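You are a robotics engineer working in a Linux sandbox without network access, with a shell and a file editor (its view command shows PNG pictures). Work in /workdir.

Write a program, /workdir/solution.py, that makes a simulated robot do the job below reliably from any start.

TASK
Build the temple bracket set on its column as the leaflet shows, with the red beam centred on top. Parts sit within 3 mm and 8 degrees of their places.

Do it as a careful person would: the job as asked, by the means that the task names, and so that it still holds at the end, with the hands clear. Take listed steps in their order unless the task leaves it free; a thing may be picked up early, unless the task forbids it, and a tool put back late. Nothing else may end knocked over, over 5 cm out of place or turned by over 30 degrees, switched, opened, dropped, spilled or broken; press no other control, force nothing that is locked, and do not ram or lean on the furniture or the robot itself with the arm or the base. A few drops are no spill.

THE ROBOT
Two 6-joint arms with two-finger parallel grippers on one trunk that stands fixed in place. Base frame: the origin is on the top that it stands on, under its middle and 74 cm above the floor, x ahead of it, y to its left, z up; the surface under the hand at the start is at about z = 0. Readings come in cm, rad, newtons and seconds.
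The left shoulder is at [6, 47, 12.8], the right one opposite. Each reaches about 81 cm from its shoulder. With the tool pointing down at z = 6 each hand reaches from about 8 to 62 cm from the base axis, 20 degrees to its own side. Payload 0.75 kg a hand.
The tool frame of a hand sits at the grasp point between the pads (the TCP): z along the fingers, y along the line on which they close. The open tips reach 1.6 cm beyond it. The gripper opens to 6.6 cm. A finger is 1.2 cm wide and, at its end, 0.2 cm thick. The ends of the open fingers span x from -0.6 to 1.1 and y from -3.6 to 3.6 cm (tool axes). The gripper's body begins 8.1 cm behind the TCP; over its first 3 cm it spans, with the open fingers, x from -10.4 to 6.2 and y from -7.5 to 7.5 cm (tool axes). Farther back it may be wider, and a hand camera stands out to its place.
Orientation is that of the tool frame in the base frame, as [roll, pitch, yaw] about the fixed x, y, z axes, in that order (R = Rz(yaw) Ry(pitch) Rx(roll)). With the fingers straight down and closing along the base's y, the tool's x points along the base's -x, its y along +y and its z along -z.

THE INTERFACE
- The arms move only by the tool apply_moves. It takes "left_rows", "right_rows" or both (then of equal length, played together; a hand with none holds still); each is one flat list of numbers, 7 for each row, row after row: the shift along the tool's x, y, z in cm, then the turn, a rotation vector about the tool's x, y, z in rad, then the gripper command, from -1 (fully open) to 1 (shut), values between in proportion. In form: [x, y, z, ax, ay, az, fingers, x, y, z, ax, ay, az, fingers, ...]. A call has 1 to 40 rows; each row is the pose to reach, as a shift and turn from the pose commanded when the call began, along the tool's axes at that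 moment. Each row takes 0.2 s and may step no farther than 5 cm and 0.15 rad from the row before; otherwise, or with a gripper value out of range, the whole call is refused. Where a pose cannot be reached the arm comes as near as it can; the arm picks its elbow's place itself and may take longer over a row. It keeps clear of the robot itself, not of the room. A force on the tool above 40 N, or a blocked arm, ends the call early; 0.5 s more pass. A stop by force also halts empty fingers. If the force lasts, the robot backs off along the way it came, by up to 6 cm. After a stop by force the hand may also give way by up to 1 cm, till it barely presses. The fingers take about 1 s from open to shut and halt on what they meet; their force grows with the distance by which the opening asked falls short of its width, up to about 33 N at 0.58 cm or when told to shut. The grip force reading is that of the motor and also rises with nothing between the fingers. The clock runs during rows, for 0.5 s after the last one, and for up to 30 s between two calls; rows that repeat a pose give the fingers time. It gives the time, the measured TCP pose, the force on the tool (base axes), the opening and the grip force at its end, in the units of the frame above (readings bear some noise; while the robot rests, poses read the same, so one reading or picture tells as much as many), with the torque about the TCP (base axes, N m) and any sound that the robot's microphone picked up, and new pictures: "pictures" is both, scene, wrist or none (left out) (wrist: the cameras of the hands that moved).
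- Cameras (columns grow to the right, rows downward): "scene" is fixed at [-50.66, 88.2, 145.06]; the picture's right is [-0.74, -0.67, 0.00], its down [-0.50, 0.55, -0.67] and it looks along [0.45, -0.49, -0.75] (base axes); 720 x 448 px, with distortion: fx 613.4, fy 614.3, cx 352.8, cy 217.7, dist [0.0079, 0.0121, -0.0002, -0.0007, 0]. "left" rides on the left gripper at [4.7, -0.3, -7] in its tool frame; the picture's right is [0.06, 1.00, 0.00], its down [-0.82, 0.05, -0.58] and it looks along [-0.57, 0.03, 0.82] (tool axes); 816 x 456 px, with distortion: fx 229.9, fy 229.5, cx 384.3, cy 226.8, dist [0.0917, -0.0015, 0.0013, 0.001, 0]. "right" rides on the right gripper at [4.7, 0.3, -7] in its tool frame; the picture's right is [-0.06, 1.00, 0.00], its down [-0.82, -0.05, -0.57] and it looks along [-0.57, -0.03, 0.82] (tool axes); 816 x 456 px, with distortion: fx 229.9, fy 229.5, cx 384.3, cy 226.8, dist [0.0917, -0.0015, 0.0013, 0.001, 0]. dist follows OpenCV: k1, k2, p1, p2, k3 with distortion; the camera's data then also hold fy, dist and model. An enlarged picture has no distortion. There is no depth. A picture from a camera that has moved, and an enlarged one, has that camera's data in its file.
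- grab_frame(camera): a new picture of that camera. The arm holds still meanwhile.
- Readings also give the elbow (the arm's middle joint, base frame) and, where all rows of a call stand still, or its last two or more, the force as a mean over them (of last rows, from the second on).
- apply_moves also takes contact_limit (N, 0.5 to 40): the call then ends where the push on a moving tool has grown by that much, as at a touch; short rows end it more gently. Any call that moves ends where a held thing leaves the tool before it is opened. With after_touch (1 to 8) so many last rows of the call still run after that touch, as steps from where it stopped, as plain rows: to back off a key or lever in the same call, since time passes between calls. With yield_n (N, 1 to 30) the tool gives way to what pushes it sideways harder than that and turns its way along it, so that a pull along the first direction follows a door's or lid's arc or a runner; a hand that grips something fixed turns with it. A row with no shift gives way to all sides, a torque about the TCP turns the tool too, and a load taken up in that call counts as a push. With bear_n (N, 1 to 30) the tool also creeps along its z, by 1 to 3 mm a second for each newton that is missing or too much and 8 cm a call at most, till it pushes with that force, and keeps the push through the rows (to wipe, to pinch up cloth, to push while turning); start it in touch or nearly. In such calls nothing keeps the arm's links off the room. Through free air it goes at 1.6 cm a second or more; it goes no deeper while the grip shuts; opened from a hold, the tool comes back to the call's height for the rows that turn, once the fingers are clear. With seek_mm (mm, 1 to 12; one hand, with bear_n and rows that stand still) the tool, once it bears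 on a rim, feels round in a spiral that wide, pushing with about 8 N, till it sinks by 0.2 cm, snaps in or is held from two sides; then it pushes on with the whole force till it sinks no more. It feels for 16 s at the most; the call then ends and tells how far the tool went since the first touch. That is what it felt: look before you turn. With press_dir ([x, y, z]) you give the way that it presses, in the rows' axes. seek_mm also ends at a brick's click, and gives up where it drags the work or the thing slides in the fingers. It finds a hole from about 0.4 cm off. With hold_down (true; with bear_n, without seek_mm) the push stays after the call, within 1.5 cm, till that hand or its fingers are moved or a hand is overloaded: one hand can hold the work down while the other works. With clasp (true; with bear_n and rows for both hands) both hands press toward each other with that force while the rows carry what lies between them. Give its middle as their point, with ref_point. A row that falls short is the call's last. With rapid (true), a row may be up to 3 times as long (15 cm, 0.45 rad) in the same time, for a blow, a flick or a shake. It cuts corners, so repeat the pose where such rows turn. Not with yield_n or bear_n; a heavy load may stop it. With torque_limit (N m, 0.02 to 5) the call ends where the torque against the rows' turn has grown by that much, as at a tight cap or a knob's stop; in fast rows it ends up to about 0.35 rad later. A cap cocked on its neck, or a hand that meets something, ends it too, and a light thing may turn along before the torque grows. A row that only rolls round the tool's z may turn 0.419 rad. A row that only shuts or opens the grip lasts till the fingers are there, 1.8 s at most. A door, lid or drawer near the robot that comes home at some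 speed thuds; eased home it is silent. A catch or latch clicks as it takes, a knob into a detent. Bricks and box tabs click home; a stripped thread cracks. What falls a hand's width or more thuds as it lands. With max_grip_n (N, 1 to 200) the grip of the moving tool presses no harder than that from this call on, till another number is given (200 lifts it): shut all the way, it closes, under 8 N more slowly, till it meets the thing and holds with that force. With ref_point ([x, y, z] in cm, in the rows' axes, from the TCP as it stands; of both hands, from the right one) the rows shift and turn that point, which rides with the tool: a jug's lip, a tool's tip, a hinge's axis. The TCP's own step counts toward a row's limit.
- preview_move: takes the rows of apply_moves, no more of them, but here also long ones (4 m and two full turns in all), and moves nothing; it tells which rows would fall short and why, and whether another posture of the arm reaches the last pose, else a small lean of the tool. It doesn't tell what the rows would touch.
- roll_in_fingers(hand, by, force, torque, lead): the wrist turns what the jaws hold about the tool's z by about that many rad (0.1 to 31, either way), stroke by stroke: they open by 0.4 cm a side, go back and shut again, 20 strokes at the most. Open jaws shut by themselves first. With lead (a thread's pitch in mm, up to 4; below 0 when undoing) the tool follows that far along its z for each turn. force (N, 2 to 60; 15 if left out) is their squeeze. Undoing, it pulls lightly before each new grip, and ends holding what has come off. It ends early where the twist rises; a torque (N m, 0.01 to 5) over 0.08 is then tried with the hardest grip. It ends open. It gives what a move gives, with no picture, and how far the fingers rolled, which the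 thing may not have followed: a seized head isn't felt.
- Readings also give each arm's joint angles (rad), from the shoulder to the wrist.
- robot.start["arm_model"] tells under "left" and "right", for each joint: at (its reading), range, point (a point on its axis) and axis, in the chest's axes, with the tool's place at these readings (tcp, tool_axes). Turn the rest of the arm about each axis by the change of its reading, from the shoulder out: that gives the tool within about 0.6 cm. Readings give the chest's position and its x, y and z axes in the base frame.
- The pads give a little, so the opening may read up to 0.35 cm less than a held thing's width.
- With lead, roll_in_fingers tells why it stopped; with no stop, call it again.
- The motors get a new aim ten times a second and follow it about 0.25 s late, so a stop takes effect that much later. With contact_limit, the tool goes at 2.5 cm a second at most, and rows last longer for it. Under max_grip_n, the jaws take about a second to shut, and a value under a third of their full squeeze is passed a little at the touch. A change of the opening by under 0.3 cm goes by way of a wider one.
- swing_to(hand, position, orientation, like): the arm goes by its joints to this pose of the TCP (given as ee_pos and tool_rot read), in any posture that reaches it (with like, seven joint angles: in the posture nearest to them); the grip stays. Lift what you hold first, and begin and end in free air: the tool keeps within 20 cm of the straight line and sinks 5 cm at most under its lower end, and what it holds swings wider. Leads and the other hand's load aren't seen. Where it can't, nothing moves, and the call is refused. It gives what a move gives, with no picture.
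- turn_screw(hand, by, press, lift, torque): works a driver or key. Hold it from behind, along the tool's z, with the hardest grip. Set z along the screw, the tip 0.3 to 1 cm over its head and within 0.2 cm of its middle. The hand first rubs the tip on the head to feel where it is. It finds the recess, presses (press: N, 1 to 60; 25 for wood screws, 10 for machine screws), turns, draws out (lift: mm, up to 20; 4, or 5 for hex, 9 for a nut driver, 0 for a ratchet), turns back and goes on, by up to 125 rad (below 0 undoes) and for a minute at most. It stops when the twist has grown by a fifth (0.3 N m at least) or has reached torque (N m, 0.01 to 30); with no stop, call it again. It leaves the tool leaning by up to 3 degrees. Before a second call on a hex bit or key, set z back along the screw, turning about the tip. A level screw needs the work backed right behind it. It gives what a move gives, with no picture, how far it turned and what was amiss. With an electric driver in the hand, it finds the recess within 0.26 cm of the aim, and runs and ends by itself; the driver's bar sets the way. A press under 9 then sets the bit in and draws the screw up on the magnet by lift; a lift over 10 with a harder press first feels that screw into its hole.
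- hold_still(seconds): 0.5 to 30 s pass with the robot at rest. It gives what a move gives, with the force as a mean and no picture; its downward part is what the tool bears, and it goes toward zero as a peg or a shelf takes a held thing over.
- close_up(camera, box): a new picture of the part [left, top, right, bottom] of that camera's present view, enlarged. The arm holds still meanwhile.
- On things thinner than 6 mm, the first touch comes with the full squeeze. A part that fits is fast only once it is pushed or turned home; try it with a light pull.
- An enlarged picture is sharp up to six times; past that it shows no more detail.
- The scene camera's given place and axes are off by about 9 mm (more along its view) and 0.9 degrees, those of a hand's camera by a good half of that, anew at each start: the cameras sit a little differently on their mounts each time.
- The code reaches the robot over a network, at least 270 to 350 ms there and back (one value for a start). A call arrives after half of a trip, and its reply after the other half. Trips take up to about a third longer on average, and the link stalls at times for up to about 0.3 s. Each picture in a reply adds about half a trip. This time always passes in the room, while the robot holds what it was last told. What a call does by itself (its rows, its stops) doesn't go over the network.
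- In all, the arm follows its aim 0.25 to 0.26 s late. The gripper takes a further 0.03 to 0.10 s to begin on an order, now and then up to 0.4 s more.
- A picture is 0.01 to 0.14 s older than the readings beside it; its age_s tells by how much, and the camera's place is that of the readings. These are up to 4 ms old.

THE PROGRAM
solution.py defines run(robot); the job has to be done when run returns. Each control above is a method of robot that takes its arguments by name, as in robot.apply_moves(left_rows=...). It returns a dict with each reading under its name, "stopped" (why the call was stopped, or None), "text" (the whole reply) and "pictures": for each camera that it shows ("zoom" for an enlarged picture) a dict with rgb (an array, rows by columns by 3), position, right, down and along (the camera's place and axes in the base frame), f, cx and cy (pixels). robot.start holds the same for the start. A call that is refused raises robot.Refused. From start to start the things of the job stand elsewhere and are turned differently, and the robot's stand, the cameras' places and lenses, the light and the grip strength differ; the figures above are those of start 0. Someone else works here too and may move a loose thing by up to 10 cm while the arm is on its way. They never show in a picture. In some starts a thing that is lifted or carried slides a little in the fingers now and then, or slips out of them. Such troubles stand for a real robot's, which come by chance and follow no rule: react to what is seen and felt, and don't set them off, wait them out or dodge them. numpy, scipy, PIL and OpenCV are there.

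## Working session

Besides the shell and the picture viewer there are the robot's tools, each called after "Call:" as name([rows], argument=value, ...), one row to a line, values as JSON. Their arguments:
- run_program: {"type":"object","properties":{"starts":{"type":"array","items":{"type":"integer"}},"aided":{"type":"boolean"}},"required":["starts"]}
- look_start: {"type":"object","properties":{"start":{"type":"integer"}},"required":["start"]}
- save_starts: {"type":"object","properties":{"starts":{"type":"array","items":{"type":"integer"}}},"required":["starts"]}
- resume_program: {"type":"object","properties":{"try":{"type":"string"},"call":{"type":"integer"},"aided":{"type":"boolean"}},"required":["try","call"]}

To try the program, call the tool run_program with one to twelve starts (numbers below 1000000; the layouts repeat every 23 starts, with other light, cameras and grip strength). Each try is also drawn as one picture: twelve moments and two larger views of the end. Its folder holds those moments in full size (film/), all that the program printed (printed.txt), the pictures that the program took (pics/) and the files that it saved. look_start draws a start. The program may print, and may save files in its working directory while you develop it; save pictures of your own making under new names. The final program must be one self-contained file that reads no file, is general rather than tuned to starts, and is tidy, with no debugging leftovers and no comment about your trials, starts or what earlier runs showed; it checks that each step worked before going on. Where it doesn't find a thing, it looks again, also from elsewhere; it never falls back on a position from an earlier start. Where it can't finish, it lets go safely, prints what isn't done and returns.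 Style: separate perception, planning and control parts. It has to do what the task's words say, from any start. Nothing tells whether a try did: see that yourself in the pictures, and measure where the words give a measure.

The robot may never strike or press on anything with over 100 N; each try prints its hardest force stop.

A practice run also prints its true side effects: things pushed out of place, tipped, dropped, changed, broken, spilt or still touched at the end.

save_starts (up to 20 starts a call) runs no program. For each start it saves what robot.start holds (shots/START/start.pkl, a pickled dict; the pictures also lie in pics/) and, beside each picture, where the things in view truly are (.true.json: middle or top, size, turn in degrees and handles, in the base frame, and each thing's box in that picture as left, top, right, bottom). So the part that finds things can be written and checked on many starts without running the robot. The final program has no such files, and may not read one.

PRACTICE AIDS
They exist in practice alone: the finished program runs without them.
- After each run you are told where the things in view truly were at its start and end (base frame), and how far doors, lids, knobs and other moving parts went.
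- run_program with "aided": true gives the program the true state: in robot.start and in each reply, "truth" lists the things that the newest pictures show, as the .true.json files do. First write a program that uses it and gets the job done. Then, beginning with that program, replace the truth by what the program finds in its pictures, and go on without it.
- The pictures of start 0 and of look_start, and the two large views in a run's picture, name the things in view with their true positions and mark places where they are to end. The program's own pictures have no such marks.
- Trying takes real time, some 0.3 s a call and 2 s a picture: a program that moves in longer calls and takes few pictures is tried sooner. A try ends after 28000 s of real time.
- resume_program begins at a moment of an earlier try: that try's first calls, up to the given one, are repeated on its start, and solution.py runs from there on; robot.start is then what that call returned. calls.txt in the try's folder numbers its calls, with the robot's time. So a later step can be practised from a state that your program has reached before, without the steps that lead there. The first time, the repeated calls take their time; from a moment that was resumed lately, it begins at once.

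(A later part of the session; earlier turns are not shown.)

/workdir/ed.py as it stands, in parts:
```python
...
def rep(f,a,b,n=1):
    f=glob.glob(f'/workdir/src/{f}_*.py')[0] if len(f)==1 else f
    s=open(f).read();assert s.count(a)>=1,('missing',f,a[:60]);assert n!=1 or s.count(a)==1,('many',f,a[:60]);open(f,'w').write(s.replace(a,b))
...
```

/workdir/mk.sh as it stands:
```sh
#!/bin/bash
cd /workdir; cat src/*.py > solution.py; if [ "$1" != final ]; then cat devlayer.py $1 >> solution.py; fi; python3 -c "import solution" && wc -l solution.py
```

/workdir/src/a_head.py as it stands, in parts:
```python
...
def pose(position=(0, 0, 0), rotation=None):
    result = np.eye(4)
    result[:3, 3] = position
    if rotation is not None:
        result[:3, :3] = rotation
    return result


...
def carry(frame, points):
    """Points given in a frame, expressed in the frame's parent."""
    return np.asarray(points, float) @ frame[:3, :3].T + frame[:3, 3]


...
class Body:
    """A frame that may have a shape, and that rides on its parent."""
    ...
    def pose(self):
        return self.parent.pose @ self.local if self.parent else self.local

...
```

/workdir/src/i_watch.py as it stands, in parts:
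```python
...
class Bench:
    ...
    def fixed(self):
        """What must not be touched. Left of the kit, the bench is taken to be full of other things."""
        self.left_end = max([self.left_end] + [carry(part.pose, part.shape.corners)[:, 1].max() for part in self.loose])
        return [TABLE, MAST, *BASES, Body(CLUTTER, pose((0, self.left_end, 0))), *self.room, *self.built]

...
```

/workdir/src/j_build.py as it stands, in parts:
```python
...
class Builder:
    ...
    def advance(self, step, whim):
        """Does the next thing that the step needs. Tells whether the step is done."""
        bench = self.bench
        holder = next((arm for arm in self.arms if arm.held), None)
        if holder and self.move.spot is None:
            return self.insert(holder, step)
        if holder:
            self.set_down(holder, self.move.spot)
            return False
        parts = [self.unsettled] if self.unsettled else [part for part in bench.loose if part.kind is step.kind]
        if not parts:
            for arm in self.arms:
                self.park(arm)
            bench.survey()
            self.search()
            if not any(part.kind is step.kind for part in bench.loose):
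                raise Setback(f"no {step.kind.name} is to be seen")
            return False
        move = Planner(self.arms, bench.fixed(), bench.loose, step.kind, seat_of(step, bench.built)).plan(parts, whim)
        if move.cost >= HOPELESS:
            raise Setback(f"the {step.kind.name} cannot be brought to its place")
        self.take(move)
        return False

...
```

```bash
cd /workdir && cat src/i_watch.py; cat t_plan.py; cat devlayer.py
```

```text
# ======================================================================
# Perception: keeping track of the bench
# ======================================================================

NEEDED = {kind: sum(step.kind is kind for step in STEPS) for kind in KINDS}
BENCH_LOW, BENCH_HIGH = np.array([0.0, -84.0]), np.array([76.0, 42.0])

# Likely errors along and about a part's own axes.
UNKNOWN_SEAT = np.array([0.25, 0.12, 0.45, 0.04, 0.06, 0.05])
SIDE_VIEW = np.array([0.6, 0.6, 0.3, 0.012, 0.012, 0.05])
TILTED = np.array([0.2, 0.2, 0.2, 0.03, 0.03, 0.02])

# How far a held part is likely to shift about the pads, and how far it may slip, in the tool's axes.
IN_GRIP = np.array([0.06, 0.04, 0.05, 0.012, 0.025, 0.012])
SLIPPED = np.array([0.5, 0.1, 0.4, 0.03, 0.15, 0.04])


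def play_of(kind):
    """How far a part can shift once it is built in."""
    if kind is LARGE_BLOCK:
        return np.array([0.03, 0.03, 0.01, 0.006, 0.006, 0.02])
    if kind is SMALL_BLOCK:
        return np.array([0.03, 0.03, 0.015, 0.006, 0.006, 0.04])
    return np.array([0.08, 0.04, 0.015, 0.008, 0.008, 0.012])


class Bench:
    """What stands where, as the cameras show it."""

    def __init__(self, robot, arms):
        self.robot, self.arms = robot, arms
        lens = robot.start["pictures"]["scene"]
        self.scene = Body(None, camera_pose(lens))
        self.scene_view = Picture(lens, self.scene)
        self.loose, self.built, self.room = [], [], []
        self.left_end = 10.0
        self.side_camera = None  # the scene camera, swinging about the column

    def fixed(self):
        """What must not be touched. Left of the kit, the bench is taken to be full of other things."""
        self.left_end = max([self.left_end] + [carry(part.pose, part.shape.corners)[:, 1].max() for part in self.loose])
        return [TABLE, MAST, *BASES, Body(CLUTTER, pose((0, self.left_end, 0))), *self.room, *self.built]

    def unbuilt(self):
        return [kind for kind in KINDS if any(step.kind is kind for step in STEPS[len(self.built):])]

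    def missing(self):
        present = [part.kind for part in self.loose + self.built + [arm.held for arm in self.arms if arm.held]]
        return [kind for kind in KINDS if present.count(kind) < NEEDED[kind]]

    def scene_picture(self, points, camera=None):
        pixels = np.clip(self.scene_view.project(np.array(points)), 0, self.scene_view.size)
        return enlarged(self.robot, "scene", camera or self.scene, [*pixels.min(0), *pixels.max(0)])

    def robot_bodies(self):
        return [MAST, *BASES, *(body for arm in self.arms for body in arm.bodies())]

    def survey(self):
        """Finds the loose parts anew with the scene camera."""
        found = {}
        for first in np.linspace(BENCH_LOW[1], BENCH_HIGH[1] - 42, 4):
            picture = self.scene_picture(cuboid((BENCH_LOW[0], BENCH_HIGH[0]), (first, first + 42), [0]))
            low, high = (BENCH_LOW[0], first - 8), (BENCH_HIGH[0], first + 50)
            found |= find_parts(picture, self.unbuilt(), low, high, covers=self.robot_bodies() + self.built)
        for part in distinct(found, 0.65):
            self.adopt(part)

    def adopt(self, part):
        if part.kind in self.missing() and not any(overlap(part, other) for other in self.loose + self.built):
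            self.loose.append(part)

    def measure_room(self):
        picture = self.scene_picture(cuboid((20, 75), (-90, 30), [0]))
        outermost = min(carry(part.pose, part.shape.corners)[:, 1].min() for part in self.loose + self.built)
        leaflet = find_leaflet(picture)
        behind = Body(block((0, 30), (-150, 150), (-1, 150)), pose((leaflet.pose[0, 3] + 19.5, 0, 0)))
        self.room = [find_wall(picture, 1, min(outermost - 1.5, SHOULDER["right"][1] - 9), -95, (20, 70)),
                     leaflet, behind]

    def recentre(self, arm):
        """Shifts all that the scene camera has placed so that it agrees with an arm's readings."""
        shift = -arm.error[:3] * (1, 1, 0)
        for body in [self.scene, arm.tool, *self.loose]:
            body.local = shifted(body.local, shift)
        arm.errors_seen.clear()
        arm.confirm()

    def calibrate(self, arm):
        """Finds where the hand's camera sits, from the outline of the fingers."""
        freedom = {arm.camera: np.array([0.3, 0.3, 0.5, 0.005, 0.005, 0.005])}
        matches = best_fit([arm.look(0.2, 0.75)], arm.fingers, freedom, tries=40, enough=1)
        return all(match.holds(0.75) for match in matches.values())

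    def scan(self, arm, centre, radius, reach=2.5, sought=None):
        """Looks for parts around a place with a hand's camera. Those that lie within reach of where
        they were known to be tell where the hand is. A sought part that is not there is given up."""
        picture = arm.look(0, 0.75)
        covers = arm.fingers + self.built
        doubt = np.array([0, 0, 0.6, 0.04, 0.04, 0])
        found = find_parts(picture, self.unbuilt(), centre[:2] - radius, centre[:2] + radius, doubt, covers)
        known = {part: old for part in found for old in self.loose if part.kind is old.kind and apart(part, old) < reach}
        parts = distinct({part: sureness + 0.25 * (part in known) for part, sureness in found.items()}, 0.8)
        if parts:
            freedom = {arm.tool: np.array([0.05, 0.05, 0.5, 0.035, 0.035, 0.005]), **{part: SLIDE for part in parts}}
            matches = best_fit([picture], parts, freedom, covers, tries=4)
            parts = [part for part in parts if matches[part].holds()]
        pairs = {}
        for part, old in sorted(itertools.product(parts, self.loose), key=lambda pair: apart(*pair)):
            if part.kind is old.kind and apart(part, old) < reach and part not in pairs and old not in pairs.values():
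                pairs[part] = old
        if pairs:
            register([arm.tool, *parts], pairs)
            arm.confirm()
        if sought and sought not in pairs.values():
            self.loose.remove(sought)
        for part, old in pairs.items():
            old.local = nearest_alike(old.kind, part.pose, old.pose)
        for part in parts:
            self.adopt(part)
        return bool(pairs)

    def sight(self, arm, part):
        """Finds the hand's pose over a part that it is about to take."""
        if part.parent:
            return self.sight_structure(arm, part, play_of(part.kind), UNKNOWN_SEAT)
        others = [other for other in self.loose if other is not part and apart(other, part) < 14]
        picture, covers, before = arm.look(), arm.fingers + self.built, arm.tool.local
        best_fit([picture], [part], {arm.tool: arm.doubt}, covers)
        if fit([picture], [part], {arm.tool: arm.doubt / 2}, covers + others)[part].holds():
            arm.confirm()
            return True
        arm.tool.local = before
        return False

    def sight_held(self, arm):
        """Finds the held part's pose in the hand."""
        part = arm.held
        wide = {part: (arm.grip_play(SLIPPED), [part])}
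        return settle([arm.look()], [part], {part: arm.grip_play(IN_GRIP)}, wide, arm.fingers)[part].holds(0.5)

    def side_picture(self, bodies):
        """A picture of the structure from the scene camera, whose pose is fitted to the bodies."""
        column = self.built[0].pose
        if not self.side_camera:
            self.side_camera = Body(None, self.scene.local)
            self.side_camera.attach(Body(None, column))
        picture = self.scene_picture(carry(column, round_taper([(9, 0), (13, 21)])), self.side_camera)
        pivot = self.side_camera.parent
        settle([picture], bodies, {pivot: SIDE_VIEW / 6}, {pivot: (SIDE_VIEW, self.built)}, self.robot_bodies())
        return picture

    def sight_structure(self, arm, part, play, wide_play, from_side=False):
        """Finds the hand's pose at the structure, and that of a part on or over it."""
        bodies, pictures, covers = [*self.built, part], [arm.look()], arm.fingers
        freedom = {arm.tool: arm.doubt, **{old: play_of(old.kind) for old in self.built[1:]}, part: play}
        wide = {arm.tool: (np.maximum(arm.doubt, TILTED), self.built), part: (wide_play, [part])}
        if from_side:
            pictures.append(self.side_picture(bodies))
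            freedom[self.side_camera.parent] = SIDE_VIEW / 6
            covers = self.robot_bodies()
        before = {node: node.local for node in freedom if node is not part}
        matches = settle(pictures, bodies, freedom, wide, covers)
        if not overall([matches[old] for old in self.built]).holds(0.55):
            restore(before)
            return False
        arm.confirm()
        return matches[part].holds(0.5)


def apart(first, second):
    return length(first.pose[:2, 3] - second.pose[:2, 3])


def register(bodies, pairs):
    """Turns and shifts bodies together so that the new poses in the pairs agree with the old ones."""
    turns = np.array([wrap(yaw_of(old.pose) - yaw_of(new.pose), new.kind.period) for new, old in pairs.items()])
    turns = turns[np.abs(turns) < 0.15]
    change = upright(0, 0, 0, np.median(turns) if turns.size else 0)
    change[:3, 3] = np.median([(old.pose - change @ new.pose)[:3, 3] for new, old in pairs.items()], axis=0)
    for body in bodies:
        body.local = change @ body.local


from dev import *
R=pickle.load(open('rooms.pkl','rb'))
class Fake:
    def __init__(s,n): s.start=pickle.load(open(f'shots/{n}/start.pkl','rb'))
def desc(m):
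    g=m.grasp.tool;lean=np.degrees(np.arcsin(g[2,0]));roll=np.degrees(length(difference(m.tool,g)[3:]))
    return '%s%s%.0f'%(m.arm.side[0].upper(),'>' if m.spot is not None else ':',m.cost)+('/%.0f'%lean if abs(lean)>1 else '')+('r%.0f'%roll if roll>1 else '')+('e' if m.part.kind is SMALL_BLOCK and abs(g[0,1])>.5 else '')
for s in map(int,sys.argv[1:]):
    arms=[Arm(Fake(s),side) for side in SIDES];P=true_parts(s);built=[P[0]];loose=P[1:];assert P[0].kind is COLUMN
    w,b,l=R[s];w=w.copy();w[1,3]=min(w[1,3],-59)
    half=22;stand=Body(Shape([Solid([(back,y,z) for back,z in[(0,0),(16,26.5),(19.5,0)] for y in(-half,half)])]),l)
    fixed=[TABLE,MAST,*BASES,Body(block((0,30),(-150,150),(-1,150)),w),stand,Body(block((0,30),(-150,150),(-1,150)),pose((l[0,3]+19.5,0,0)))]
    o=[];t=time.process_time()
    for step in STEPS[1:]:
        seat=seat_of(step,built)
        for k in range(3):
            m=Planner(arms,fixed+built,loose,step.kind,seat).plan([p for p in loose if p.kind is step.kind],0)
            o.append(desc(m))
            if m.spot is None: break
            m.part.local=m.spot
        loose.remove(m.part);m.part.local=seat;built.append(m.part);o.append('|')
    print(s,'%.0fs'%(time.process_time()-t),' '.join(o),flush=True)


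# ---------------- dev layer (never in the final program) ----------------
import pickle, time, traceback, io, os
_L=open('log.txt','w');_S={'t':0,'n':0,'fits':[],'calls':0,'pics':[],'B':None}
def _log(*a): _L.write('%6.1f c%d '%(_S['t'],_S['calls'])+' '.join(map(str,a))+'\n');_L.flush()
def _v(v): return '['+' '.join('%.2f'%x for x in v[:3])+'|'+' '.join('%.1f'%np.degrees(x) for x in v[3:])+']'
def _nm(b): return ''.join(w[0] for w in b.kind.name.split()) if hasattr(b,'kind') else 'x'
_SH={id(o):(n,) for n,o in list(globals().items()) if isinstance(o,(Shape,Kind)) or (isinstance(o,type) and o.__module__==Body.__module__)}
_SH.update({id(k.shape):('KINDS',i) for i,k in enumerate(KINDS)});_SH.update({id(v):('FINGERS',k) for k,v in FINGERS.items()})
class _P(pickle.Pickler):
    def persistent_id(s,o):
        if id(o) in _SH: return _SH[id(o)]
        if isinstance(o,np.ndarray) and o.size>100000: return ('rgb',)
        if isinstance(o,_Robot): return ('robot',)
def _dump(o):
    b=io.BytesIO();_P(b).dump(o);return b.getvalue()
class _Robot:
    def __init__(s,r): s.r=r;s.start=r.start;s.Refused=r.Refused
    def __getattr__(s,n):
        def f(**k):
            r=getattr(s.r,n)(**k);_S['calls']+=1;_S['t']=r.get('t',_S['t'])
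            if r.get('stopped') or 'ound' in r['text']: _log('REPLY',r.get('stopped'),[l for l in r['text'].split('\n') if 'ound' in l])
            if r.get('truth'): _S['truth']=r['truth']
            return r
        return f
def _wrap(owner,name,after=None,before=None):
    f=owner[name] if isinstance(owner,dict) else getattr(owner,name)
    def g(*a,**k):
        if before: before(*a,**k)
        r=f(*a,**k)
        if after: after(r,*a,**k)
        return r
    owner.__setitem__(name,g) if isinstance(owner,dict) else setattr(owner,name,g)
def _pic(r,robot,name,*a): r.number=_S['n'];r.name=name;_S['n']+=1
_wrap(globals(),'enlarged',_pic)
def _bf0(*a,**k): _S['pre']=_dump((a,k));_S['t0']=time.process_time()
def _bf1(r,*a,**k):
    _log(' fit%d'%len(_S['fits']),'p',*[p.number for p in a[0]],' '.join('%s %d:%.2f'%(_nm(b),m.samples,m.border) for b,m in r.items() if m.samples or b is a[1][-1]),'%.1fs'%(time.process_time()-_S['t0']))
    _S['fits'].append((_S['pre'],_dump((a,k))))
_wrap(globals(),'best_fit',_bf1,_bf0)
def _fp(r,*a,**k):
    _log(' find%d'%len(_S['pics']),'p',a[0].number,'; '.join('%s %.2f (%.1f %.1f %.0f t%.0f)'%(_nm(p),s,*p.pose[:2,3],np.degrees(yaw_of(p.pose)),np.degrees(tilt_of(p.pose))) for p in distinct(r,.55) for s in [r[p]]));_S['pics'].append(_dump((a,k,r)))
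_wrap(globals(),'find_parts',_fp)
def _ss(r,s,arm,part,*a,**k):
    st=STEPS[min(len(s.built),len(STEPS)-1)];seat=seat_of(st,s.built)
    o=min((offset_from(part.pose,f) for f in alike_poses(part.kind,seat)),key=lambda o:abs(o[5]))
    _log('   off',_v(o),'err',_v(arm.error),*(('slip',_v(difference(part.local,part.expected))) if arm.held else ()))
_wrap(Bench,'sight_structure',_ss)
_wrap(Bench,'sight',lambda r,s,arm,part:_log('   sight',r,'tool',_v(offset_from(arm.tool.pose,part.pose@_S['move'].tool)),'err',_v(arm.error)))
_wrap(Bench,'measure_room',lambda r,s:_log('room',[b.pose[:2,3].round(1).tolist() for b in s.room[:3]],len(s.room)))
def _tk(s,m):
    _S['move']=m;g=m.grasp.tool
    _log('TAKE',m.arm.side,_nm(m.part),m.part.pose[:3,3].round(1),'cost %.1f lean %.0f roll %.0f at'%(m.cost,np.degrees(np.arcsin(g[2,0])),np.degrees(length(difference(m.tool,g)[3:]))),carry(g,PAD).round(1),'spot',None if m.spot is None else m.spot[:2,3])
_wrap(Builder,'take',lambda r,s,m:_log('  opening',m.arm.opening),_tk)
_wrap(Builder,'insert',None,lambda s,arm,step,*a:_log('INSERT',STEPS.index(step),arm.side))
_wrap(Builder,'set_down',None,lambda s,arm,*a:_log('SETDOWN',arm.side))
_wrap(Builder,'inspect',lambda r,s,arm,step:_log('INSPECT',STEPS.index(step),r))
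_wrap(Builder,'advance',None,lambda s,*a:_S.setdefault('states',{}).__setitem__(_S['calls'],_dump(s)))
def _ls(s,before,way,gain):
    _S.setdefault('moves',[]).append(dict(c=_S['calls'],side=s.side,before=before,after=s.joints,cmd=joints_for(s.side,s.command),way=way,lead=s.lead(s.joints,way),slack=s.slack.copy(),nudge=gain<.5))
_wrap(Arm,'learn_slack',None,_ls)
_wrap(Arm,'confirm',lambda r,s:_S.setdefault('seen',[]).append(dict(c=_S['calls'],side=s.side,joints=s.joints,err=s.error,held=bool(s.held))))
_wrap(Setback,'__init__',None,lambda s,*a:_log('SETBACK',*a))
_run=run
def run(robot):
    try: _run(_Robot(robot))
    except Exception: _log(traceback.format_exc());print(traceback.format_exc()[-900:])
    finally:
        _log('END cpu %.0f'%time.process_time());pickle.dump({k:_S.get(k) for k in('fits','pics','states','moves','seen')},open('dev.pkl','wb'))
```

```bash
cd /workdir && cat src/c_fit.py src/d_find.py
```

```text
# ======================================================================
# Perception: fitting shapes to the edges in a picture
# ======================================================================

# Each material's log(red / green) and log(green / blue), less those of grey things.
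TINT = np.array([(0, 0), (0.13, 0.3), (0.45, 0.2), (0.85, 0.12), (-0.02, -0.05), (0.2, 0.7), (0, 0), (0, 0)])
BLOOM = 0.3  # pixels by which a material may seem to spread over its neighbours

# A fit's rounds: first and last window (in likely errors), least window (in pixels),
# thinning of the samples, and the weight of one sample.
ROUNDS = [(1, 0.1, 1.5, 2, 0.15), (0.2, 0.02, 1, 1.5, 0.3), (0.04, 0.005, 0.7, 1, 0.5)]


def tint_of(rgb):
    return -np.diff(np.log(np.maximum(rgb, 0) + 10), axis=-1)


class Picture:
    """A picture without distortion, and the camera that took it."""

    def __init__(self, data, camera):
        self.rgb = np.asarray(data["rgb"], np.float32)
        self.size = np.array(self.rgb.shape[1::-1])
        self.focal = data["f"]
        self.centre = np.array([data["cx"], data["cy"]])
        self.camera = camera

    def project(self, points):
        local = carry(inverse(self.camera.pose), points)
        return local[..., :2] / np.maximum(local[..., 2:], 0.01) * self.focal + self.centre

    def rays(self, pixels):
        flat = (pixels - self.centre) / self.focal
        return np.c_[flat, np.ones(len(flat))] @ self.camera.pose[:3, :3].T

    def holds(self, pixels, border=0):
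        return ((pixels >= border) & (pixels <= self.size - 1 - border)).all(-1)


def read_pixels(image, pixels):
    return cv2.remap(image, pixels.astype(np.float32), None, cv2.INTER_LINEAR,
                     borderMode=cv2.BORDER_REPLICATE)


def cast(bodies, eye, rays):
    """Depth, normal and material of what each ray meets first."""
    depth = np.full(len(rays), 1e4)
    normal = np.zeros_like(rays)
    material = np.full(len(rays), ANYTHING)
    unit = rays / length(rays)[:, None]
    for body in bodies:
        frame = body.pose
        origin = carry(inverse(frame), eye)
        for solid in body.shape.solids:
            toward = frame[:3, :3] @ (solid.centre - origin)
            close = np.flatnonzero(toward @ toward - (unit @ toward) ** 2 < solid.radius ** 2)
            if not close.size:
                continue
            normals = solid.planes[:, :3] @ frame[:3, :3].T
            slope = rays[close] @ normals.T + 1e-12
            crossing = -(solid.planes[:, :3] @ origin + solid.planes[:, 3]) / slope
            entries = np.where(slope < 0, crossing, -np.inf)
            entry = entries.max(1)
            hit = (entry > 0) & (entry < np.where(slope > 0, crossing, np.inf).min(1)) & (entry < depth[close])
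            depth[close[hit]] = entry[hit]
            normal[close[hit]] = normals[entries[hit].argmax(1)]
            material[close[hit]] = solid.material
    return depth, normal, material


def edge_points(body, picture, spacing):
    """Points along a body's contours and sharp front edges, and the edges' directions."""
    frame = body.pose
    start, end, first, second = body.shape.edges.transpose(1, 0, 2)
    eye = carry(inverse(frame), picture.camera.pose[:3, 3])
    facing = ((eye - start) * first).sum(1) > 0, ((eye - start) * second).sum(1) > 0
    drawn = (facing[0] != facing[1]) | (facing[0] & ((first * second).sum(1) < 0.6))
    angle = np.arctan2(length(np.cross(start - eye, end - eye)), ((start - eye) * (end - eye)).sum(1))
    counts = np.diff(np.cumsum(drawn * angle * picture.focal / spacing).astype(int), prepend=0)
    edge = np.repeat(np.arange(len(counts)), counts)
    share = (np.arange(len(edge)) - (np.cumsum(counts) - counts)[edge] + 0.5) / counts[edge]
    run = (end - start)[edge]
    return carry(frame, start[edge] + share[:, None] * run), run @ frame[:3, :3].T


class Outline:
    """Samples of the edges that the bodies should show in a picture."""

    def __init__(self, picture, bodies, spacing, covers=()):
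        self.picture, self.bodies = picture, bodies
        found = [edge_points(body, picture, spacing) for body in bodies]
        owner = np.repeat(np.arange(len(bodies)), [len(points) for points, _ in found])
        points, runs = map(np.concatenate, zip(*found))
        inside = picture.holds(picture.project(points), 5)
        owner, points, runs = owner[inside], points[inside], runs[inside]
        pixels = picture.project(points)
        along = picture.project(points + 1e-3 * runs) - pixels
        across = along @ [[0, 1], [-1, 0]] / (length(along)[:, None] + 1e-12)

        eye = picture.camera.pose[:3, 3]
        rays = picture.rays(np.concatenate([pixels - 2 * across, pixels + 2 * across, pixels]))
        depth, normal, material = cast([*bodies, *covers], eye, rays)
        step = np.abs(((eye + rays * depth[:, None] - np.tile(points, (3, 1))) * normal).sum(1))
        depth, material, step = (values.reshape(3, -1) for values in (depth, material, step))
        normal = normal.reshape(3, -1, 3)
        visible = depth[2] > (points - eye) @ picture.camera.pose[:3, 2] - 0.03
        sides = material[:2]
        fold = ((normal[0] * normal[1]).sum(1) < 0.8) | (step[:2].max(0) > 0.2)
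        real = (sides[0] != sides[1]) | (fold & np.isin(sides[0], (WOOD, REDDISH, RED)))
        keep = visible & real & (sides != UNSURE).all(0)
        self.owner, self.points = owner[keep], points[keep]
        self.pixels, self.across = pixels[keep], across[keep]
        self.sides = sides[:, keep]
        self.contrast = self.sides[0] != self.sides[1]

    def slopes(self, nodes):
        """How far each sample shifts across its edge as each node moves along and about its own axes."""
        camera = self.picture.camera
        local = carry(inverse(camera.pose), self.points)
        pull = np.c_[self.across, -(self.across * local[:, :2]).sum(1) / local[:, 2]]
        pull = pull @ camera.pose[:3, :3].T * self.picture.focal / local[:, 2:]
        columns = [np.zeros((len(pull), 0))]
        for node in nodes:
            frame = node.pose
            sign = np.array([body.rides_on(node) for body in self.bodies], int) - camera.rides_on(node)
            twist = np.cross(self.points - frame[:3, 3], pull)
            columns.append(np.c_[pull @ frame[:3, :3], twist @ frame[:3, :3]] * sign[self.owner, None])
        return np.hstack(columns)

    def bloom_slopes(self):
        each = np.eye(len(TINT))
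        return each[self.sides[0]] - each[self.sides[1]]

    def rarity(self):
        """Weights by which the few samples on a long part's ends count as much as the many along it."""
        peers = (self.owner[:, None] == self.owner) & self.contrast
        return 1 / (((self.across @ self.across.T) ** 4 * peers).sum(1) + 12)

    def candidates(self, reach):
        """Offsets of the picture's edges near each sample, and how well each suits the materials."""
        if not len(self.pixels):
            return np.zeros((0, 6)), np.zeros((0, 6))
        steps = np.arange(-reach - 3, reach + 4)
        line = self.pixels[:, None] + steps[:, None] * self.across[:, None]
        along = (self.across @ [[0, 1], [-1, 0]])[:, None]
        profile = np.mean([read_pixels(self.picture.rgb, line + k * along) for k in range(-2, 3)], axis=0)
        rough = self.contrast & np.isin(self.sides, (STONE, ANYTHING)).all(0)
        if rough.any():  # stone differs from the table by its speckles alone
            strips = [read_pixels(self.picture.rgb, line[rough] + k * along[rough]) for k in range(-12, 13, 2)]
            profile[rough] = 130 * np.tanh(np.std(strips, axis=0) / (0.15 * np.mean(strips, axis=0) + 2))
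        change = length(gaussian_filter1d(profile, 0.9, axis=1, order=1))
        before, here, after = change[:, 2:-4], change[:, 3:-3], change[:, 4:-2]
        peak = (here > before) & (here >= after) & (here > 0.5 * np.maximum(change[:, 1:-5], change[:, 5:-1]))
        offset = steps[3:-3] + np.clip(0.5 * (before - after) / np.minimum(before - 2 * here + after, -1e-6), -1, 1)

        smooth = gaussian_filter1d(profile, 0.8, axis=1)
        tint, light = tint_of(smooth), smooth.mean(-1) + 10
        faint = 1.5 + 0.025 * light[:, 3:-3]
        weight = peak * here ** 2 / (here ** 2 + faint ** 2) * self.picture.holds(line[:, 3:-3], 2)
        weight = weight * self.suitability(tint[:, 6:] - tint[:, :-6], np.log(light[:, 6:] / light[:, :-6]), rough)
        best = np.argsort(-weight, axis=1)[:, :6]
        return np.take_along_axis(offset, best, 1), np.take_along_axis(weight, best, 1)

    def suitability(self, tint_step, light_step, rough):
        wanted = (TINT[self.sides[1]] - TINT[self.sides[0]])[:, None]
        size = length(wanted) + 1e-6
        share = (tint_step * wanted).sum(-1) / size
        tinted = ramp(share / size, 0.1, 0.4) * ramp(share / (length(tint_step) + 1e-6), 0.6, 0.85)
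        darker = self.sides == np.where(rough, ANYTHING, BLACK)
        brightening = light_step * np.where(darker[0], 1, -1)[:, None]
        dark = np.where(rough[:, None], ramp(brightening, 0.2, 0.7), 0.3 + 0.7 * ramp(brightening, 0.05, 0.35))
        alike = 0.7 * ramp(length(tint_step), 0.45, 0.25)
        return np.where(size > 0.2, tinted, np.where(self.contrast[:, None], dark, alike))


@dataclass
class Match:
    """How well a body's outline lies on edges of the pictures."""
    samples: int  # on borders between materials
    border: float  # share of those that lie on a suitable edge
    folds: float  # strength of the edges under the samples within one material

    def holds(self, share=0.6, samples=12):
        return self.samples >= samples and self.border >= share


def agree(slopes, offsets, weights, stiffness, start, widths, trust):
    """The step that brings samples onto edges, looked for in ever narrower windows."""
    step = np.zeros(len(start))
    for width in widths:
        miss = offsets - (slopes @ step)[:, None]
        odds = weights * np.exp(-0.5 * (miss / width[:, None]) ** 2)
        odds *= (trust / width ** 2 / (odds.sum(1) + 0.15))[:, None]
        normal = slopes.T @ (slopes * odds.sum(1)[:, None]) + np.diag(stiffness)
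        step = np.linalg.solve(normal, slopes.T @ (odds * offsets).sum(1) - stiffness * start)
    return step


def fit(pictures, bodies, freedom, covers=(), spacing=5.0, scatter=0.0):
    """Moves nodes so that the bodies lie on the pictures' edges, and gives each body's Match.

    freedom maps each node that may move to its likely error along and about its own axes.
    With scatter, the search begins that many likely errors off, at random.
    """
    nodes = list(freedom)
    expected = [node.local if node.expected is None else node.expected for node in nodes]
    for node in nodes:
        node.local = node.local @ moved(np.eye(4), scatter * RANDOM.normal(size=6) * freedom[node])
    blooms = len(pictures) * len(TINT)
    sigma = np.concatenate([*freedom.values(), np.full(blooms, BLOOM)]) + 1e-5
    for wide, narrow, floor, thinning, trust in ROUNDS:
        outlines = [Outline(picture, bodies, spacing * thinning, covers) for picture in pictures]
        slopes = np.c_[np.concatenate([outline.slopes(nodes) for outline in outlines]),
                       block_diag(*(outline.bloom_slopes() for outline in outlines))]
        spread = np.minimum(length(slopes * sigma), 40)
        reach = int(min(2.5 * wide * spread.max(initial=0) + 5, 70))
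        offsets, weights = map(np.concatenate, zip(*(outline.candidates(reach) for outline in outlines)))
        contrast = np.concatenate([outline.contrast for outline in outlines])
        usable = weights * (contrast | (spread * wide < 4))[:, None]
        start = np.concatenate([*(offset_from(node.local, old) for node, old in zip(nodes, expected)),
                                np.zeros(blooms)])
        widths = np.hypot(floor, np.geomspace(wide, narrow, 10)[:, None] * spread)
        step = agree(slopes, offsets, usable, sigma ** -2, start, widths, trust)
        for node, own in zip(nodes, step[:-blooms].reshape(-1, 6)):
            node.local = node.local @ moved(np.eye(4), own)

    strength = (weights * (np.abs(offsets - (slopes @ step)[:, None]) < 1.5)).max(1)
    owner = np.concatenate([outline.owner for outline in outlines])
    rarity = np.concatenate([outline.rarity() for outline in outlines])
    matches = {}
    for index, body in enumerate(bodies):
        border, folds = (owner == index) & contrast, strength[(owner == index) & ~contrast]
        matches[body] = Match(border.sum(), rarity[border] @ (strength[border] > 0.15) / (rarity[border].sum() + 1e-9),
                              folds.sum() / (len(folds) + 2))
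    return matches


def overall(matches):
    """The Match of several bodies together."""
    counts = np.array([match.samples for match in matches])
    shares = counts / max(counts.sum(), 1)
    return Match(counts.sum(), shares @ [match.border for match in matches],
                 shares @ [match.folds for match in matches])


def best_fit(pictures, bodies, freedom, covers=(), tries=6, enough=0.88, witnesses=None):
    """Fits from several beginnings, until one is good enough, and keeps the best."""
    beginning = {node: node.local for node in freedom}
    results = []
    for attempt in range(tries):
        restore(beginning)
        matches = fit(pictures, bodies, freedom, covers, scatter=1.2 * (attempt > 0))
        total = overall([matches[body] for body in witnesses or bodies])
        merit = total.border * total.samples / (total.samples + 5)
        results.append((merit + 0.2 * total.folds, matches, {node: node.local for node in freedom}))
        if merit >= enough:
            break
    _, matches, poses = max(results, key=lambda result: result[0])
    restore(poses)
    return matches


def settle(pictures, bodies, freedom, wide, covers):
    """A fit that searches farther where it must. wide maps nodes to their greater
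    likely errors and to the bodies that show whether the node has been found."""
    matches = best_fit(pictures, bodies, freedom, covers, 3, 0.8)
    for node, (sigma, witnesses) in wide.items():
        share = overall([matches[body] for body in witnesses]).border
        if share < 0.8:
            before, expected = {node: node.local for node in freedom}, node.expected
            best_fit(pictures, bodies, {node: sigma}, covers, 10, witnesses=witnesses)
            node.expected = None if expected is None else node.local
            farther = best_fit(pictures, bodies, freedom, covers, 1)
            if overall([farther[body] for body in witnesses]).border > share + 0.04:
                matches = farther
            else:
                restore(before)
                node.expected = expected
    return matches


def restore(poses):
    for node, local in poses.items():
        node.local = local


# ======================================================================
# Perception: finding parts on the table
# ======================================================================

CELL = 0.25


def colour_maps(picture):
    """For each pixel, how much it looks like wood, reddish wood, red lacquer and something grey."""
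    tint = tint_of(cv2.GaussianBlur(picture.rgb, (0, 0), 1))
    sparse = tint[::4, ::4].reshape(-1, 2)
    grey = sparse[(np.abs(sparse) < (0.25, 0.35)).all(1) & (picture.rgb[::4, ::4, 1].ravel() > 35)]
    if len(grey):
        tint = tint - np.median(grey, axis=0)
    strength, hue = length(tint), np.degrees(np.arctan2(tint[..., 1], tint[..., 0]))
    return {
        WOOD: ramp(strength, 0.11, 0.21) * ramp(hue, 38, 48) * ramp(hue, 110, 95),
        GOLD: ramp(strength, 0.15, 0.3) * ramp(hue, 38, 48) * ramp(hue, 110, 95),
        REDDISH: ramp(strength, 0.1, 0.24) * ramp(hue - 45 * np.minimum(strength, 0.7), -27, -17) * ramp(hue, 48, 38),
        RED: ramp(strength, 0.25, 0.45) * ramp(hue, -20, -10) * ramp(hue, 26, 16),
        ANYTHING: ramp(strength, 0.35, 0.2)}


class TopView:
    """A picture laid flat on a level plane, with the evidence for each material in each cell."""

    def __init__(self, picture, low, high, height=1.2, covers=()):
        self.low, self.height = np.asarray(low, float), height
        self.eye = picture.camera.pose[:3, 3]
        xs, ys = (np.arange(start, end, CELL) for start, end in zip(low, high))
        self.points = np.stack(np.broadcast_arrays(xs[None], ys[:, None], height), -1)
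        pixels = picture.project(self.points)
        self.seen = picture.holds(pixels, 1)
        if covers:
            depth = cast(covers, self.eye, self.points.reshape(-1, 3) - self.eye)[0]
            hidden = (depth < 1).reshape(self.seen.shape).astype(np.uint8)
            self.seen &= cv2.dilate(hidden, np.ones((3, 3))) == 0
        blur = max(0.3 * CELL * picture.focal / length(self.points.mean((0, 1)) - self.eye), 0.3)

        def flat(image):
            return read_pixels(cv2.GaussianBlur(image.astype(np.float32), (0, 0), blur), pixels)

        self.evidence = {material: flat(image) for material, image in colour_maps(picture).items()}
        grey = self.evidence[ANYTHING]
        light = np.log(picture.rgb.mean(-1) + 10)
        self.light = flat(light)
        disc = cv2.getStructuringElement(cv2.MORPH_ELLIPSE, (25, 25))
        plain = cv2.morphologyEx(self.light, cv2.MORPH_OPEN, np.ones((7, 7)))
        dark = grey * ramp(cv2.morphologyEx(plain, cv2.MORPH_CLOSE, disc) - self.light, 0.08, 0.4)
        self.evidence[BLACK] = cv2.morphologyEx(dark, cv2.MORPH_CLOSE, np.ones((7, 7)))  # bridges glare
        grain = flat(np.abs(cv2.GaussianBlur(light, (0, 0), 0.6) - cv2.GaussianBlur(light, (0, 0), 2)))
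        self.grain = cv2.medianBlur(grain, 5) * grey

    def template(self, shape, frame, material, place):
        """The cells that a material of the shape covers when it stands at the place."""
        half = int((length(shape.high[:2]) + shape.high[2] + 2) / CELL)
        image = np.zeros((2 * half + 1, 2 * half + 1), np.uint8)
        for solid in shape.solids:
            rays = carry(frame, solid.corners) + [*place, 0] - self.eye
            flat = self.eye[:2] + rays[:, :2] * (self.height - self.eye[2]) / np.minimum(rays[:, 2:], -1)
            corners = cv2.convexHull((((flat - place) / CELL + half) * 16).astype(np.int32))
            cv2.fillConvexPoly(image, corners, int(solid.material == material), shift=4)
        return image

    def scores(self, kind, frame, place, window):
        """How well the kind, turned as the frame is, explains the evidence around each cell of the window."""
        inside = self.template(kind.shape, frame, kind.material, place)
        ring = cv2.dilate(inside, np.ones((7, 7))) - inside
        kernel = (inside / (inside.sum() + 1) - 0.8 * ring / (ring.sum() + 1)).astype(np.float32)
        size = len(kernel)
        evidence = np.pad(np.where(self.seen, self.evidence[kind.material], 0.25).astype(np.float32), size // 2)
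        rows, columns = window
        return cv2.matchTemplate(evidence[rows.start:rows.stop + size - 1, columns.start:columns.stop + size - 1],
                                 kernel, cv2.TM_CCORR)

    def guesses(self, kind, rest, limit):
        """Poses, best first, at which a part of this kind may lie in the given resting pose."""
        best, yaws = np.zeros(self.seen.shape, np.float32), np.zeros(self.seen.shape)
        solid = cv2.blur(self.evidence[kind.material] * self.seen, (5, 5)) > 0.45
        tile = int(max(0.4 * length(self.points.mean((0, 1)) - self.eye), 8) / CELL)
        count = 1 if kind is COLUMN else int(kind.period * max(length(kind.shape.high[:2]), 3.9))
        for top, left in itertools.product(*(range(0, size, tile) for size in best.shape)):
            window = slice(top, min(top + tile, best.shape[0])), slice(left, min(left + tile, best.shape[1]))
            if not solid[window].any() and kind is not COLUMN:
                continue
            place = self.points[window].mean((0, 1))[:2]
            for yaw in np.arange(count) * kind.period / count:
                scores = self.scores(kind, upright(0, 0, 0, yaw) @ rest, place, window)
                yaws[window][scores > best[window]] = yaw
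                best[window] = np.maximum(best[window], scores)
        peaks = np.argwhere((best == cv2.dilate(best, np.ones((11, 11)))) & (best > 0.25))
        peaks = sorted(map(tuple, peaks), key=lambda cell: -best[cell])[:limit]
        return [(best[cell], upright(*self.points[cell][:2], 0, yaws[cell]) @ rest) for cell in peaks]


def foot_yaw(picture, column, covers):
    """The direction of the long side of the column's speckled foot, and how clearly it shows."""
    centre = column.pose[:2, 3]
    view = TopView(picture, centre - 12, centre + 12, FOOT[2] - 0.4, covers)
    usable = view.seen & (cv2.erode(view.evidence[ANYTHING], np.ones((5, 5))) > 0.5)
    offsets, grain = view.points[usable][:, :2] - centre, view.grain[usable]
    yaws, scores = np.radians(np.arange(0, 180, 2)), []
    for yaw in yaws:
        beyond = (np.abs(offsets @ rot_z(yaw)[:2, :2]) - FOOT[:2]).max(1)
        inside, around = grain[beyond < 0], grain[(beyond > 0) & (beyond < 3)]
        inside, around = inside.sum() / (len(inside) + 50), around.sum() / (len(around) + 1)
        scores.append((inside - around) / (inside + around + 1e-6))
    return yaws[np.argmax(scores)], max(scores)


def trim_share(picture, part, maps, covers):
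    """The share of a part's pegs, tenon or caps in view that show in their colour."""
    trims = [solid for solid in part.shape.solids if solid.material not in (part.kind.material, STONE)]
    if not trims:
        return 1.0
    eye = picture.camera.pose[:3, 3]
    spots = carry(part.pose, [solid.centre + (0.8 if solid.material == GOLD else 0.1) * UP for solid in trims])
    pixels = picture.project(spots)
    shown = picture.holds(pixels, 2) & (cast([part, *covers], eye, spots - eye)[2] == trims[0].material)
    if not shown.any():
        return 0.7
    image = cv2.dilate(maps[WOOD].astype(np.float32), np.ones((3, 3)))
    return ramp(read_pixels(image, pixels[shown][None]), 0.1, 0.6).mean()


SLIDE = np.array([0.4, 0.4, 0, 0, 0, 0.1])


def slide_onto_trims(picture, part, maps, covers):
    """Shifts a long part lengthwise to where its pegs or caps show."""
    shifts = np.arange(-4, 4.1, 0.25)
    frames = [part.local @ pose((shift, 0, 0)) for shift in shifts]
    shares = [trim_share(picture, Part(part.kind, frame), maps, covers) for frame in frames]
    part.local = frames[np.argmax(uniform_filter1d(shares, 3) + shares - 0.03 * np.abs(shifts))]


def core_points(part):
    half = part.shape.high[0] - 1
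    return carry(part.pose, [(x, 0, 1.28) for x in np.linspace(-half, half, int(2 * half) + 2)])


def share_in_view(picture, part, covers):
    eye, points = picture.camera.pose[:3, 3], core_points(part)
    return np.mean(picture.holds(picture.project(points)) & (cast(covers, eye, points - eye)[0] > 1))


def examine(picture, kind, frame, doubt, maps, covers):
    """Refines a guess. Gives the part and how sure it is; doubt is the camera's likely error."""
    options = []
    for turn in (0, np.pi / 2) if kind is SMALL_BLOCK else (0,):
        part = Part(kind, frame @ upright(0, 0, 0, turn))
        freedom = {part: SLIDE + doubt}
        weight = 1.0
        if kind is COLUMN:
            fit([picture], [part], {part: 2 * SLIDE + doubt}, covers, 3)
            yaw, clearness = foot_yaw(picture, part, covers)
            part.local = upright(*part.local[:2, 3], 0, yaw)
            weight = ramp(clearness, 0, 0.15)
        match = fit([picture], [part], freedom, covers, 3)[part]
        if kind is not COLUMN and match.border > 0.4 and trim_share(picture, part, maps, covers) < 0.8:
            slide_onto_trims(picture, part, maps, covers)
            match = fit([picture], [part], freedom, covers, 3)[part]
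        details = ramp(match.folds, -0.1, 0.45) if kind.material == WOOD else trim_share(picture, part, maps, covers)
        weight *= ramp(match.samples, 5, 20) * ramp(share_in_view(picture, part, covers), -1.5, 1)
        part.match = match
        options.append((match.border + match.folds, weight * details * match.border, part))
    _, sureness, part = max(options, key=lambda option: option[0])
    eye = picture.camera.pose[:3, 3]
    ray = carry(part.pose, 1.5 * UP) - eye
    part.local = upright(*(eye + ray * (1.5 - eye[2]) / ray[2])[:2], 0, yaw_of(part.pose))
    return part, sureness


def overlap(first, second):
    return second.shape.distance(carry(inverse(second.pose), core_points(first)), 1).min() < 0.4


def find_parts(picture, kinds, low, high, doubt=0.0, covers=()):
    """Parts of the given kinds that may stand in a stretch of the table, each with how sure it is."""
    view = TopView(picture, low, high, covers=covers)
    maps = colour_maps(picture)
    found = {}
    for kind in kinds:
        for score, frame in view.guesses(kind, np.eye(4), 12 if kind is SMALL_BLOCK else 4):
            if not any(sureness > 0.9 and overlap(Part(kind, frame), other) for other, sureness in found.items()):
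                part, sureness = examine(picture, kind, frame, doubt, maps, covers)
                part.score = score
                found[part] = sureness * ramp(score, 0, 0.35)
    return found


def distinct(found, least):
    """The surest of the found parts that do not overlap each other."""
    kept = []
    for part in sorted(found, key=found.get, reverse=True):
        if found[part] > least and not any(overlap(part, other) for other in kept):
            kept.append(part)
    return kept
```

```bash
cd /workdir && cat src/e_room.py src/f_kin.py; cat ed.py lg.py show.py dev.py
```

```text
# ======================================================================
# Perception: the room
# ======================================================================

LEAFLET_WIDTH = 42


def block(xs, ys, zs):
    return Shape([Solid(cuboid(xs, ys, zs))])


CLUTTER = block((22, 70), (3, 80), (0, 13))


def line_contrast(picture, axis, levels, span, slant):
    """For level lines across an axis at several slants: the step in colour over each, all along it."""
    slants = np.radians(np.arange(-slant, slant + 0.1, 0.5))
    along = np.arange(*span, 1.0)
    image = np.log(cv2.GaussianBlur(picture.rgb, (0, 0), 0.8) + 10)
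    steps = []
    for slant in slants:
        level = levels[:, None] + np.tan(slant) * (along - along.mean())
        points = np.stack(np.broadcast_arrays(*(level, along)[::1 - 2 * axis], 0.0), -1)
        beyond, before = (picture.project(points + shift * np.eye(3)[axis]) for shift in (0.5, -0.5))
        steps.append((read_pixels(image, beyond) - read_pixels(image, before)) * picture.holds(beyond)[..., None])
    return slants, along, np.array(steps)


def find_wall(picture, axis, nearest, farthest, span):
    """The first wall between two levels of an axis. If none shows, it is taken to be at the nearest."""
    outward = np.sign(farthest - nearest)
    levels = np.arange(nearest, farthest, outward * CELL)
    slants, along, steps = line_contrast(picture, axis, levels, span, 2.5)
    scores = np.quantile(length(median_filter(steps, (1, 1, 11, 1))), 0.4, axis=-1)
    best = scores.max(0)
    clear = (best == maximum_filter1d(best, 13)) & (best > max(0.6 * best.max(), 0.06))
    first = np.argmax(clear)
    slant = slants[scores[:, first].argmax()] * clear.any()
    foot = (levels[first], along.mean())[::1 - 2 * axis]
    facing = np.arctan2(outward * axis, outward * (1 - axis)) + (2 * axis - 1) * slant
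    return Body(block((0, 30), (-150, 150), (-1, 150)), upright(*foot, 0, facing))


def find_leaflet(picture):
    """The leaflet's stand, from the bright edge at its foot."""
    levels = np.arange(44, 66, CELL)
    slants, along, steps = line_contrast(picture, 0, levels, (-70, 40), 7)
    scores = uniform_filter1d(np.clip(steps.min(-1), 0, 0.7), LEAFLET_WIDTH, mode="constant")
    slant, level, middle = np.unravel_index(scores.argmax(), scores.shape)
    x = levels[level] + np.tan(slants[slant]) * (along[middle] - along.mean())
    half = LEAFLET_WIDTH / 2 + 1
    stand = [(back, y, z) for back, z in [(0, 0), (16, 26.5), (19.5, 0)] for y in (-half, half)]
    return Body(Shape([Solid(stand)]), upright(x, along[middle] - 0.5, 0, -slants[slant]))


# ======================================================================
# Planning: kinematics
# ======================================================================

SIDES = ("left", "right")
SHOULDER = {"left": np.array([6, 47, 12.8]), "right": np.array([6, -47, 12.8])}
UPPER_ARM, FOREARM, HAND, BEND = 30.585, 30.0, 19.97, 0.196
LOWEST = np.array([-3.0, -1.7, 0.1, -2.9, 0.15, -2.95])
HIGHEST = np.array([3.0, 1.17, 3.0, 2.9, 2.12, 2.95])
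FULL_OPENING = 6.6
DOWN = np.diag([-1.0, 1.0, -1.0])


def links(side, joints):
    """Elbows, wrists and tool poses for rows of joint angles."""
    waist, shoulder, elbow = np.transpose(joints)[:3]
    upper = Rotation.from_euler("ZY", np.c_[waist, shoulder + BEND])
    fore = Rotation.from_euler("ZY", np.c_[waist, shoulder + elbow])
    hand = (fore * Rotation.from_euler("ZYZ", np.asarray(joints)[:, 3:])).as_matrix()
    elbows = SHOULDER[side] + upper.apply(UPPER_ARM * UP)
    wrists = elbows + fore.apply(FOREARM * UP)
    tools = np.tile(np.eye(4), (len(hand), 1, 1))
    tools[:, :3, :3], tools[:, :3, 3] = hand, wrists + HAND * hand[:, :, 2]
    return elbows, wrists, tools


def tool_at(side, joints):
    return links(side, [joints])[2][0]


def stretch(side, tool):
    """Distance from the shoulder to the wrist."""
    return length(tool[:3, 3] - HAND * tool[:3, 2] - SHOULDER[side])


def joints_for(side, tool):
    """Joint angles for a tool pose, elbow up. Out of reach, the arm points straight at it."""
    wrist = tool[:3, 3] - HAND * tool[:3, 2] - SHOULDER[side]
    span = np.clip(length(wrist), 1, UPPER_ARM + FOREARM - 1e-3)
    lift = np.arccos((UPPER_ARM ** 2 + span ** 2 - FOREARM ** 2) / (2 * UPPER_ARM * span))
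    fold = np.arccos((UPPER_ARM ** 2 + FOREARM ** 2 - span ** 2) / (2 * UPPER_ARM * FOREARM))
    waist = np.arctan2(wrist[1], wrist[0])
    shoulder = np.arctan2(length(wrist[:2]), wrist[2]) - lift - BEND
    elbow = np.pi - fold + BEND
    rest = (rot_z(waist) @ rot_y(shoulder + elbow)).T @ tool[:3, :3]
    return np.array([waist, shoulder, elbow, np.arctan2(rest[1, 2], rest[0, 2]),
                     np.arccos(np.clip(rest[2, 2], -1, 1)), np.arctan2(rest[2, 1], -rest[2, 0])])


import glob
def rep(f,a,b,n=1):
    f=glob.glob(f'/workdir/src/{f}_*.py')[0] if len(f)==1 else f
    s=open(f).read();assert s.count(a)>=1,('missing',f,a[:60]);assert n!=1 or s.count(a)==1,('many',f,a[:60]);open(f,'w').write(s.replace(a,b))
def sec(f,a,z,b):
    """replace from a up to (not including) z; z=None: to the end"""
    f=glob.glob(f'/workdir/src/{f}_*.py')[0] if len(f)==1 else f
    s=open(f).read();assert s.count(a)==1,('start',s.count(a),a[:60]);i=s.index(a);j=len(s) if z is None else s.index(z,i+1);open(f,'w').write(s[:i]+b+s[j:])
"""lg.py run from_regex n [flags: m=matches s=slip e=err t=take details]"""
import sys,re,glob
d=glob.glob('/workdir/runs/'+sys.argv[1])[0];F=sys.argv[4] if len(sys.argv)>4 else '';n=int(sys.argv[3]);on=0;fit=''
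for l in open(d+'/log.txt'):
    on=on or re.search(sys.argv[2],l)
    if not on: continue
    w=l.split()
    if len(w)>2 and re.match(r'fit\d',w[2]): fit='#'+w[2][3:]+(' '+' '.join(w[5:-1]) if 'm' in F else '');continue
    l=' '.join(w[1:])
    if 't' not in F and re.search(r'sight|find\d|opening',l): continue
    if ' off ' in l or ' sight ' in l:
        l=l.split(' ',1)[1].replace('off ','')+' '+fit
        if 'e' not in F: l=re.sub(r'err \[.*?\] ','',l)
        if 's' not in F: l=re.sub(r'slip \[.*?\] ','',l)
    print(re.sub(r'(?<![\d])0\.','.',l)[:230]);n-=1
    if n<=0: break
"""show.py run [cols width] items: N = fit after, -N = fit before, fN = find, pN = picture"""
from dev import *
R=Run(sys.argv[1]);ims=[]
for x in sys.argv[4:]:
    n=len(ims)
    if x[0]=='f': a,k,r=R.find(int(x[1:]));ims.append(draw(a[0],distinct(dict(r),.55)))
    elif x[0]=='p': ims.append(cv2.imread(R.files[int(x[1:])]))
    else:
        a,k=R.fit(abs(int(x)),x[0]!='-');ims+=[draw(p,a[1],a[3] if len(a)>3 else (),spacing=6) for p in a[0]]
    for im in ims[n:]: cv2.putText(im,x,(4,22),0,.8,(0,255,255),2)
mont(ims,'v/a.png',int(sys.argv[2]),int(sys.argv[3]) or None)
"""dev helpers: loads the production sources"""
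import glob,json,pickle,time,sys,os
for _f in sorted(glob.glob('/workdir/src/*.py')): exec(compile(open(_f).read(),_f,'exec'))
from mont import mont
from plot_layouts import load
np.set_printoptions(precision=2,suppress=True,linewidth=170)
NAMES={'stone-footed column':COLUMN,'large bearing block':LARGE_BLOCK,'small bearing block':SMALL_BLOCK,'short reddish arm':SHORT_REDDISH,'short black arm':SHORT_BLACK,'long reddish arm':LONG_REDDISH,'long black arm':LONG_BLACK,'eave beam':BEAM}
def true_parts(s): return [Part(NAMES[t['name']],upright(*t['centre'][:2],0,np.radians(t['yaw']))) for t in load(s%23) if t['name'] in NAMES]
def campose(p): return pose(p['position'],Rotation.from_matrix(np.array([p['right'],p['down'],p['along']]).T).as_matrix())
def loaddata(f):
    d=json.load(open(f[:-3]+'json'));d['rgb']=cv2.imread(f)[...,::-1];return d
def loadpic(f):
    d=loaddata(f);return Picture(d,Body(None,campose(d)))
def draw(pic,bodies,covers=(),k=1,spacing=4,gamma=.75):
    im=np.ascontiguousarray((255*(pic.rgb[...,::-1]/255.)**gamma).astype(np.uint8))
    im=cv2.resize(im,None,fx=k,fy=k,interpolation=cv2.INTER_CUBIC)
    if bodies:
        o=Outline(pic,bodies,spacing,covers);off,w=o.candidates(5);ok=(w*(abs(off)<1.5)).max(1)>.15
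        for p,c,g in zip((o.pixels+.5)*k-.5,o.contrast,ok): cv2.circle(im,(int(p[0]*16),int(p[1]*16)),13,((0,255,0) if c else (255,160,0)) if g else ((255,0,255) if c else (200,0,0)),-1,cv2.LINE_AA,4)
    return im
import io
class _U(pickle.Unpickler):
    def persistent_load(s,p):
        if p[0] in('rgb','robot'): return None
        o=globals()[p[0]]
        return o if len(p)==1 else (o[p[1]].shape if p[0]=='KINDS' else o[p[1]])
    def find_class(s,m,n): return globals()[n] if n in globals() and not m.startswith(('numpy','scipy','builtins')) else super().find_class(m,n)
class Run:
    def __init__(s,name):
        s.dir=glob.glob(f'/workdir/runs/{name}')[0];s.D=pickle.load(open(s.dir+'/dev.pkl','rb'))
        s.files=sorted(glob.glob(s.dir+'/pics/*zoom.png'),key=lambda f:int(os.path.basename(f).split('_')[0]))
    def fill(s,p): p.rgb=cv2.imread(s.files[p.number])[...,::-1].astype(np.float32);return p
    def fit(s,i,post=1):
        a,k=_U(io.BytesIO(s.D['fits'][i][post])).load();[s.fill(p) for p in a[0]];return a,k
    def find(s,i):
        a,k,r=_U(io.BytesIO(s.D['pics'][i])).load();s.fill(a[0]);return a,k,r
    def state(s,c): return _U(io.BytesIO(s.D['states'][c])).load()
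```

```bash
cd /workdir && python3 - <<'E'
from ed import *
rep('j','bench.loose, step.kind, seat_of','bench.loose, step, seat_of')
rep('t_plan.py','loose,step.kind,seat)','loose,step,seat)')
rep('t_plan.py',"    o=[];t=time","    fixed.append(Body(CLUTTER,pose((0,max([10]+[carry(p.pose,p.shape.corners)[:,1].max() for p in loose]),0))))\n    o=[];t=time")
E
./mk.sh; (python3 t_plan.py $(seq 0 11) > o1.txt 2>&1 &) ; python3 t_plan.py $(seq 12 22) > o2.txt 2>&1; sleep 15; cat o1.txt o2.txt
```

```text
1967 solution.py
Still running in the background as job /tmp/bash_jobs.1000/47eda7d6723f (pid 3065).
```

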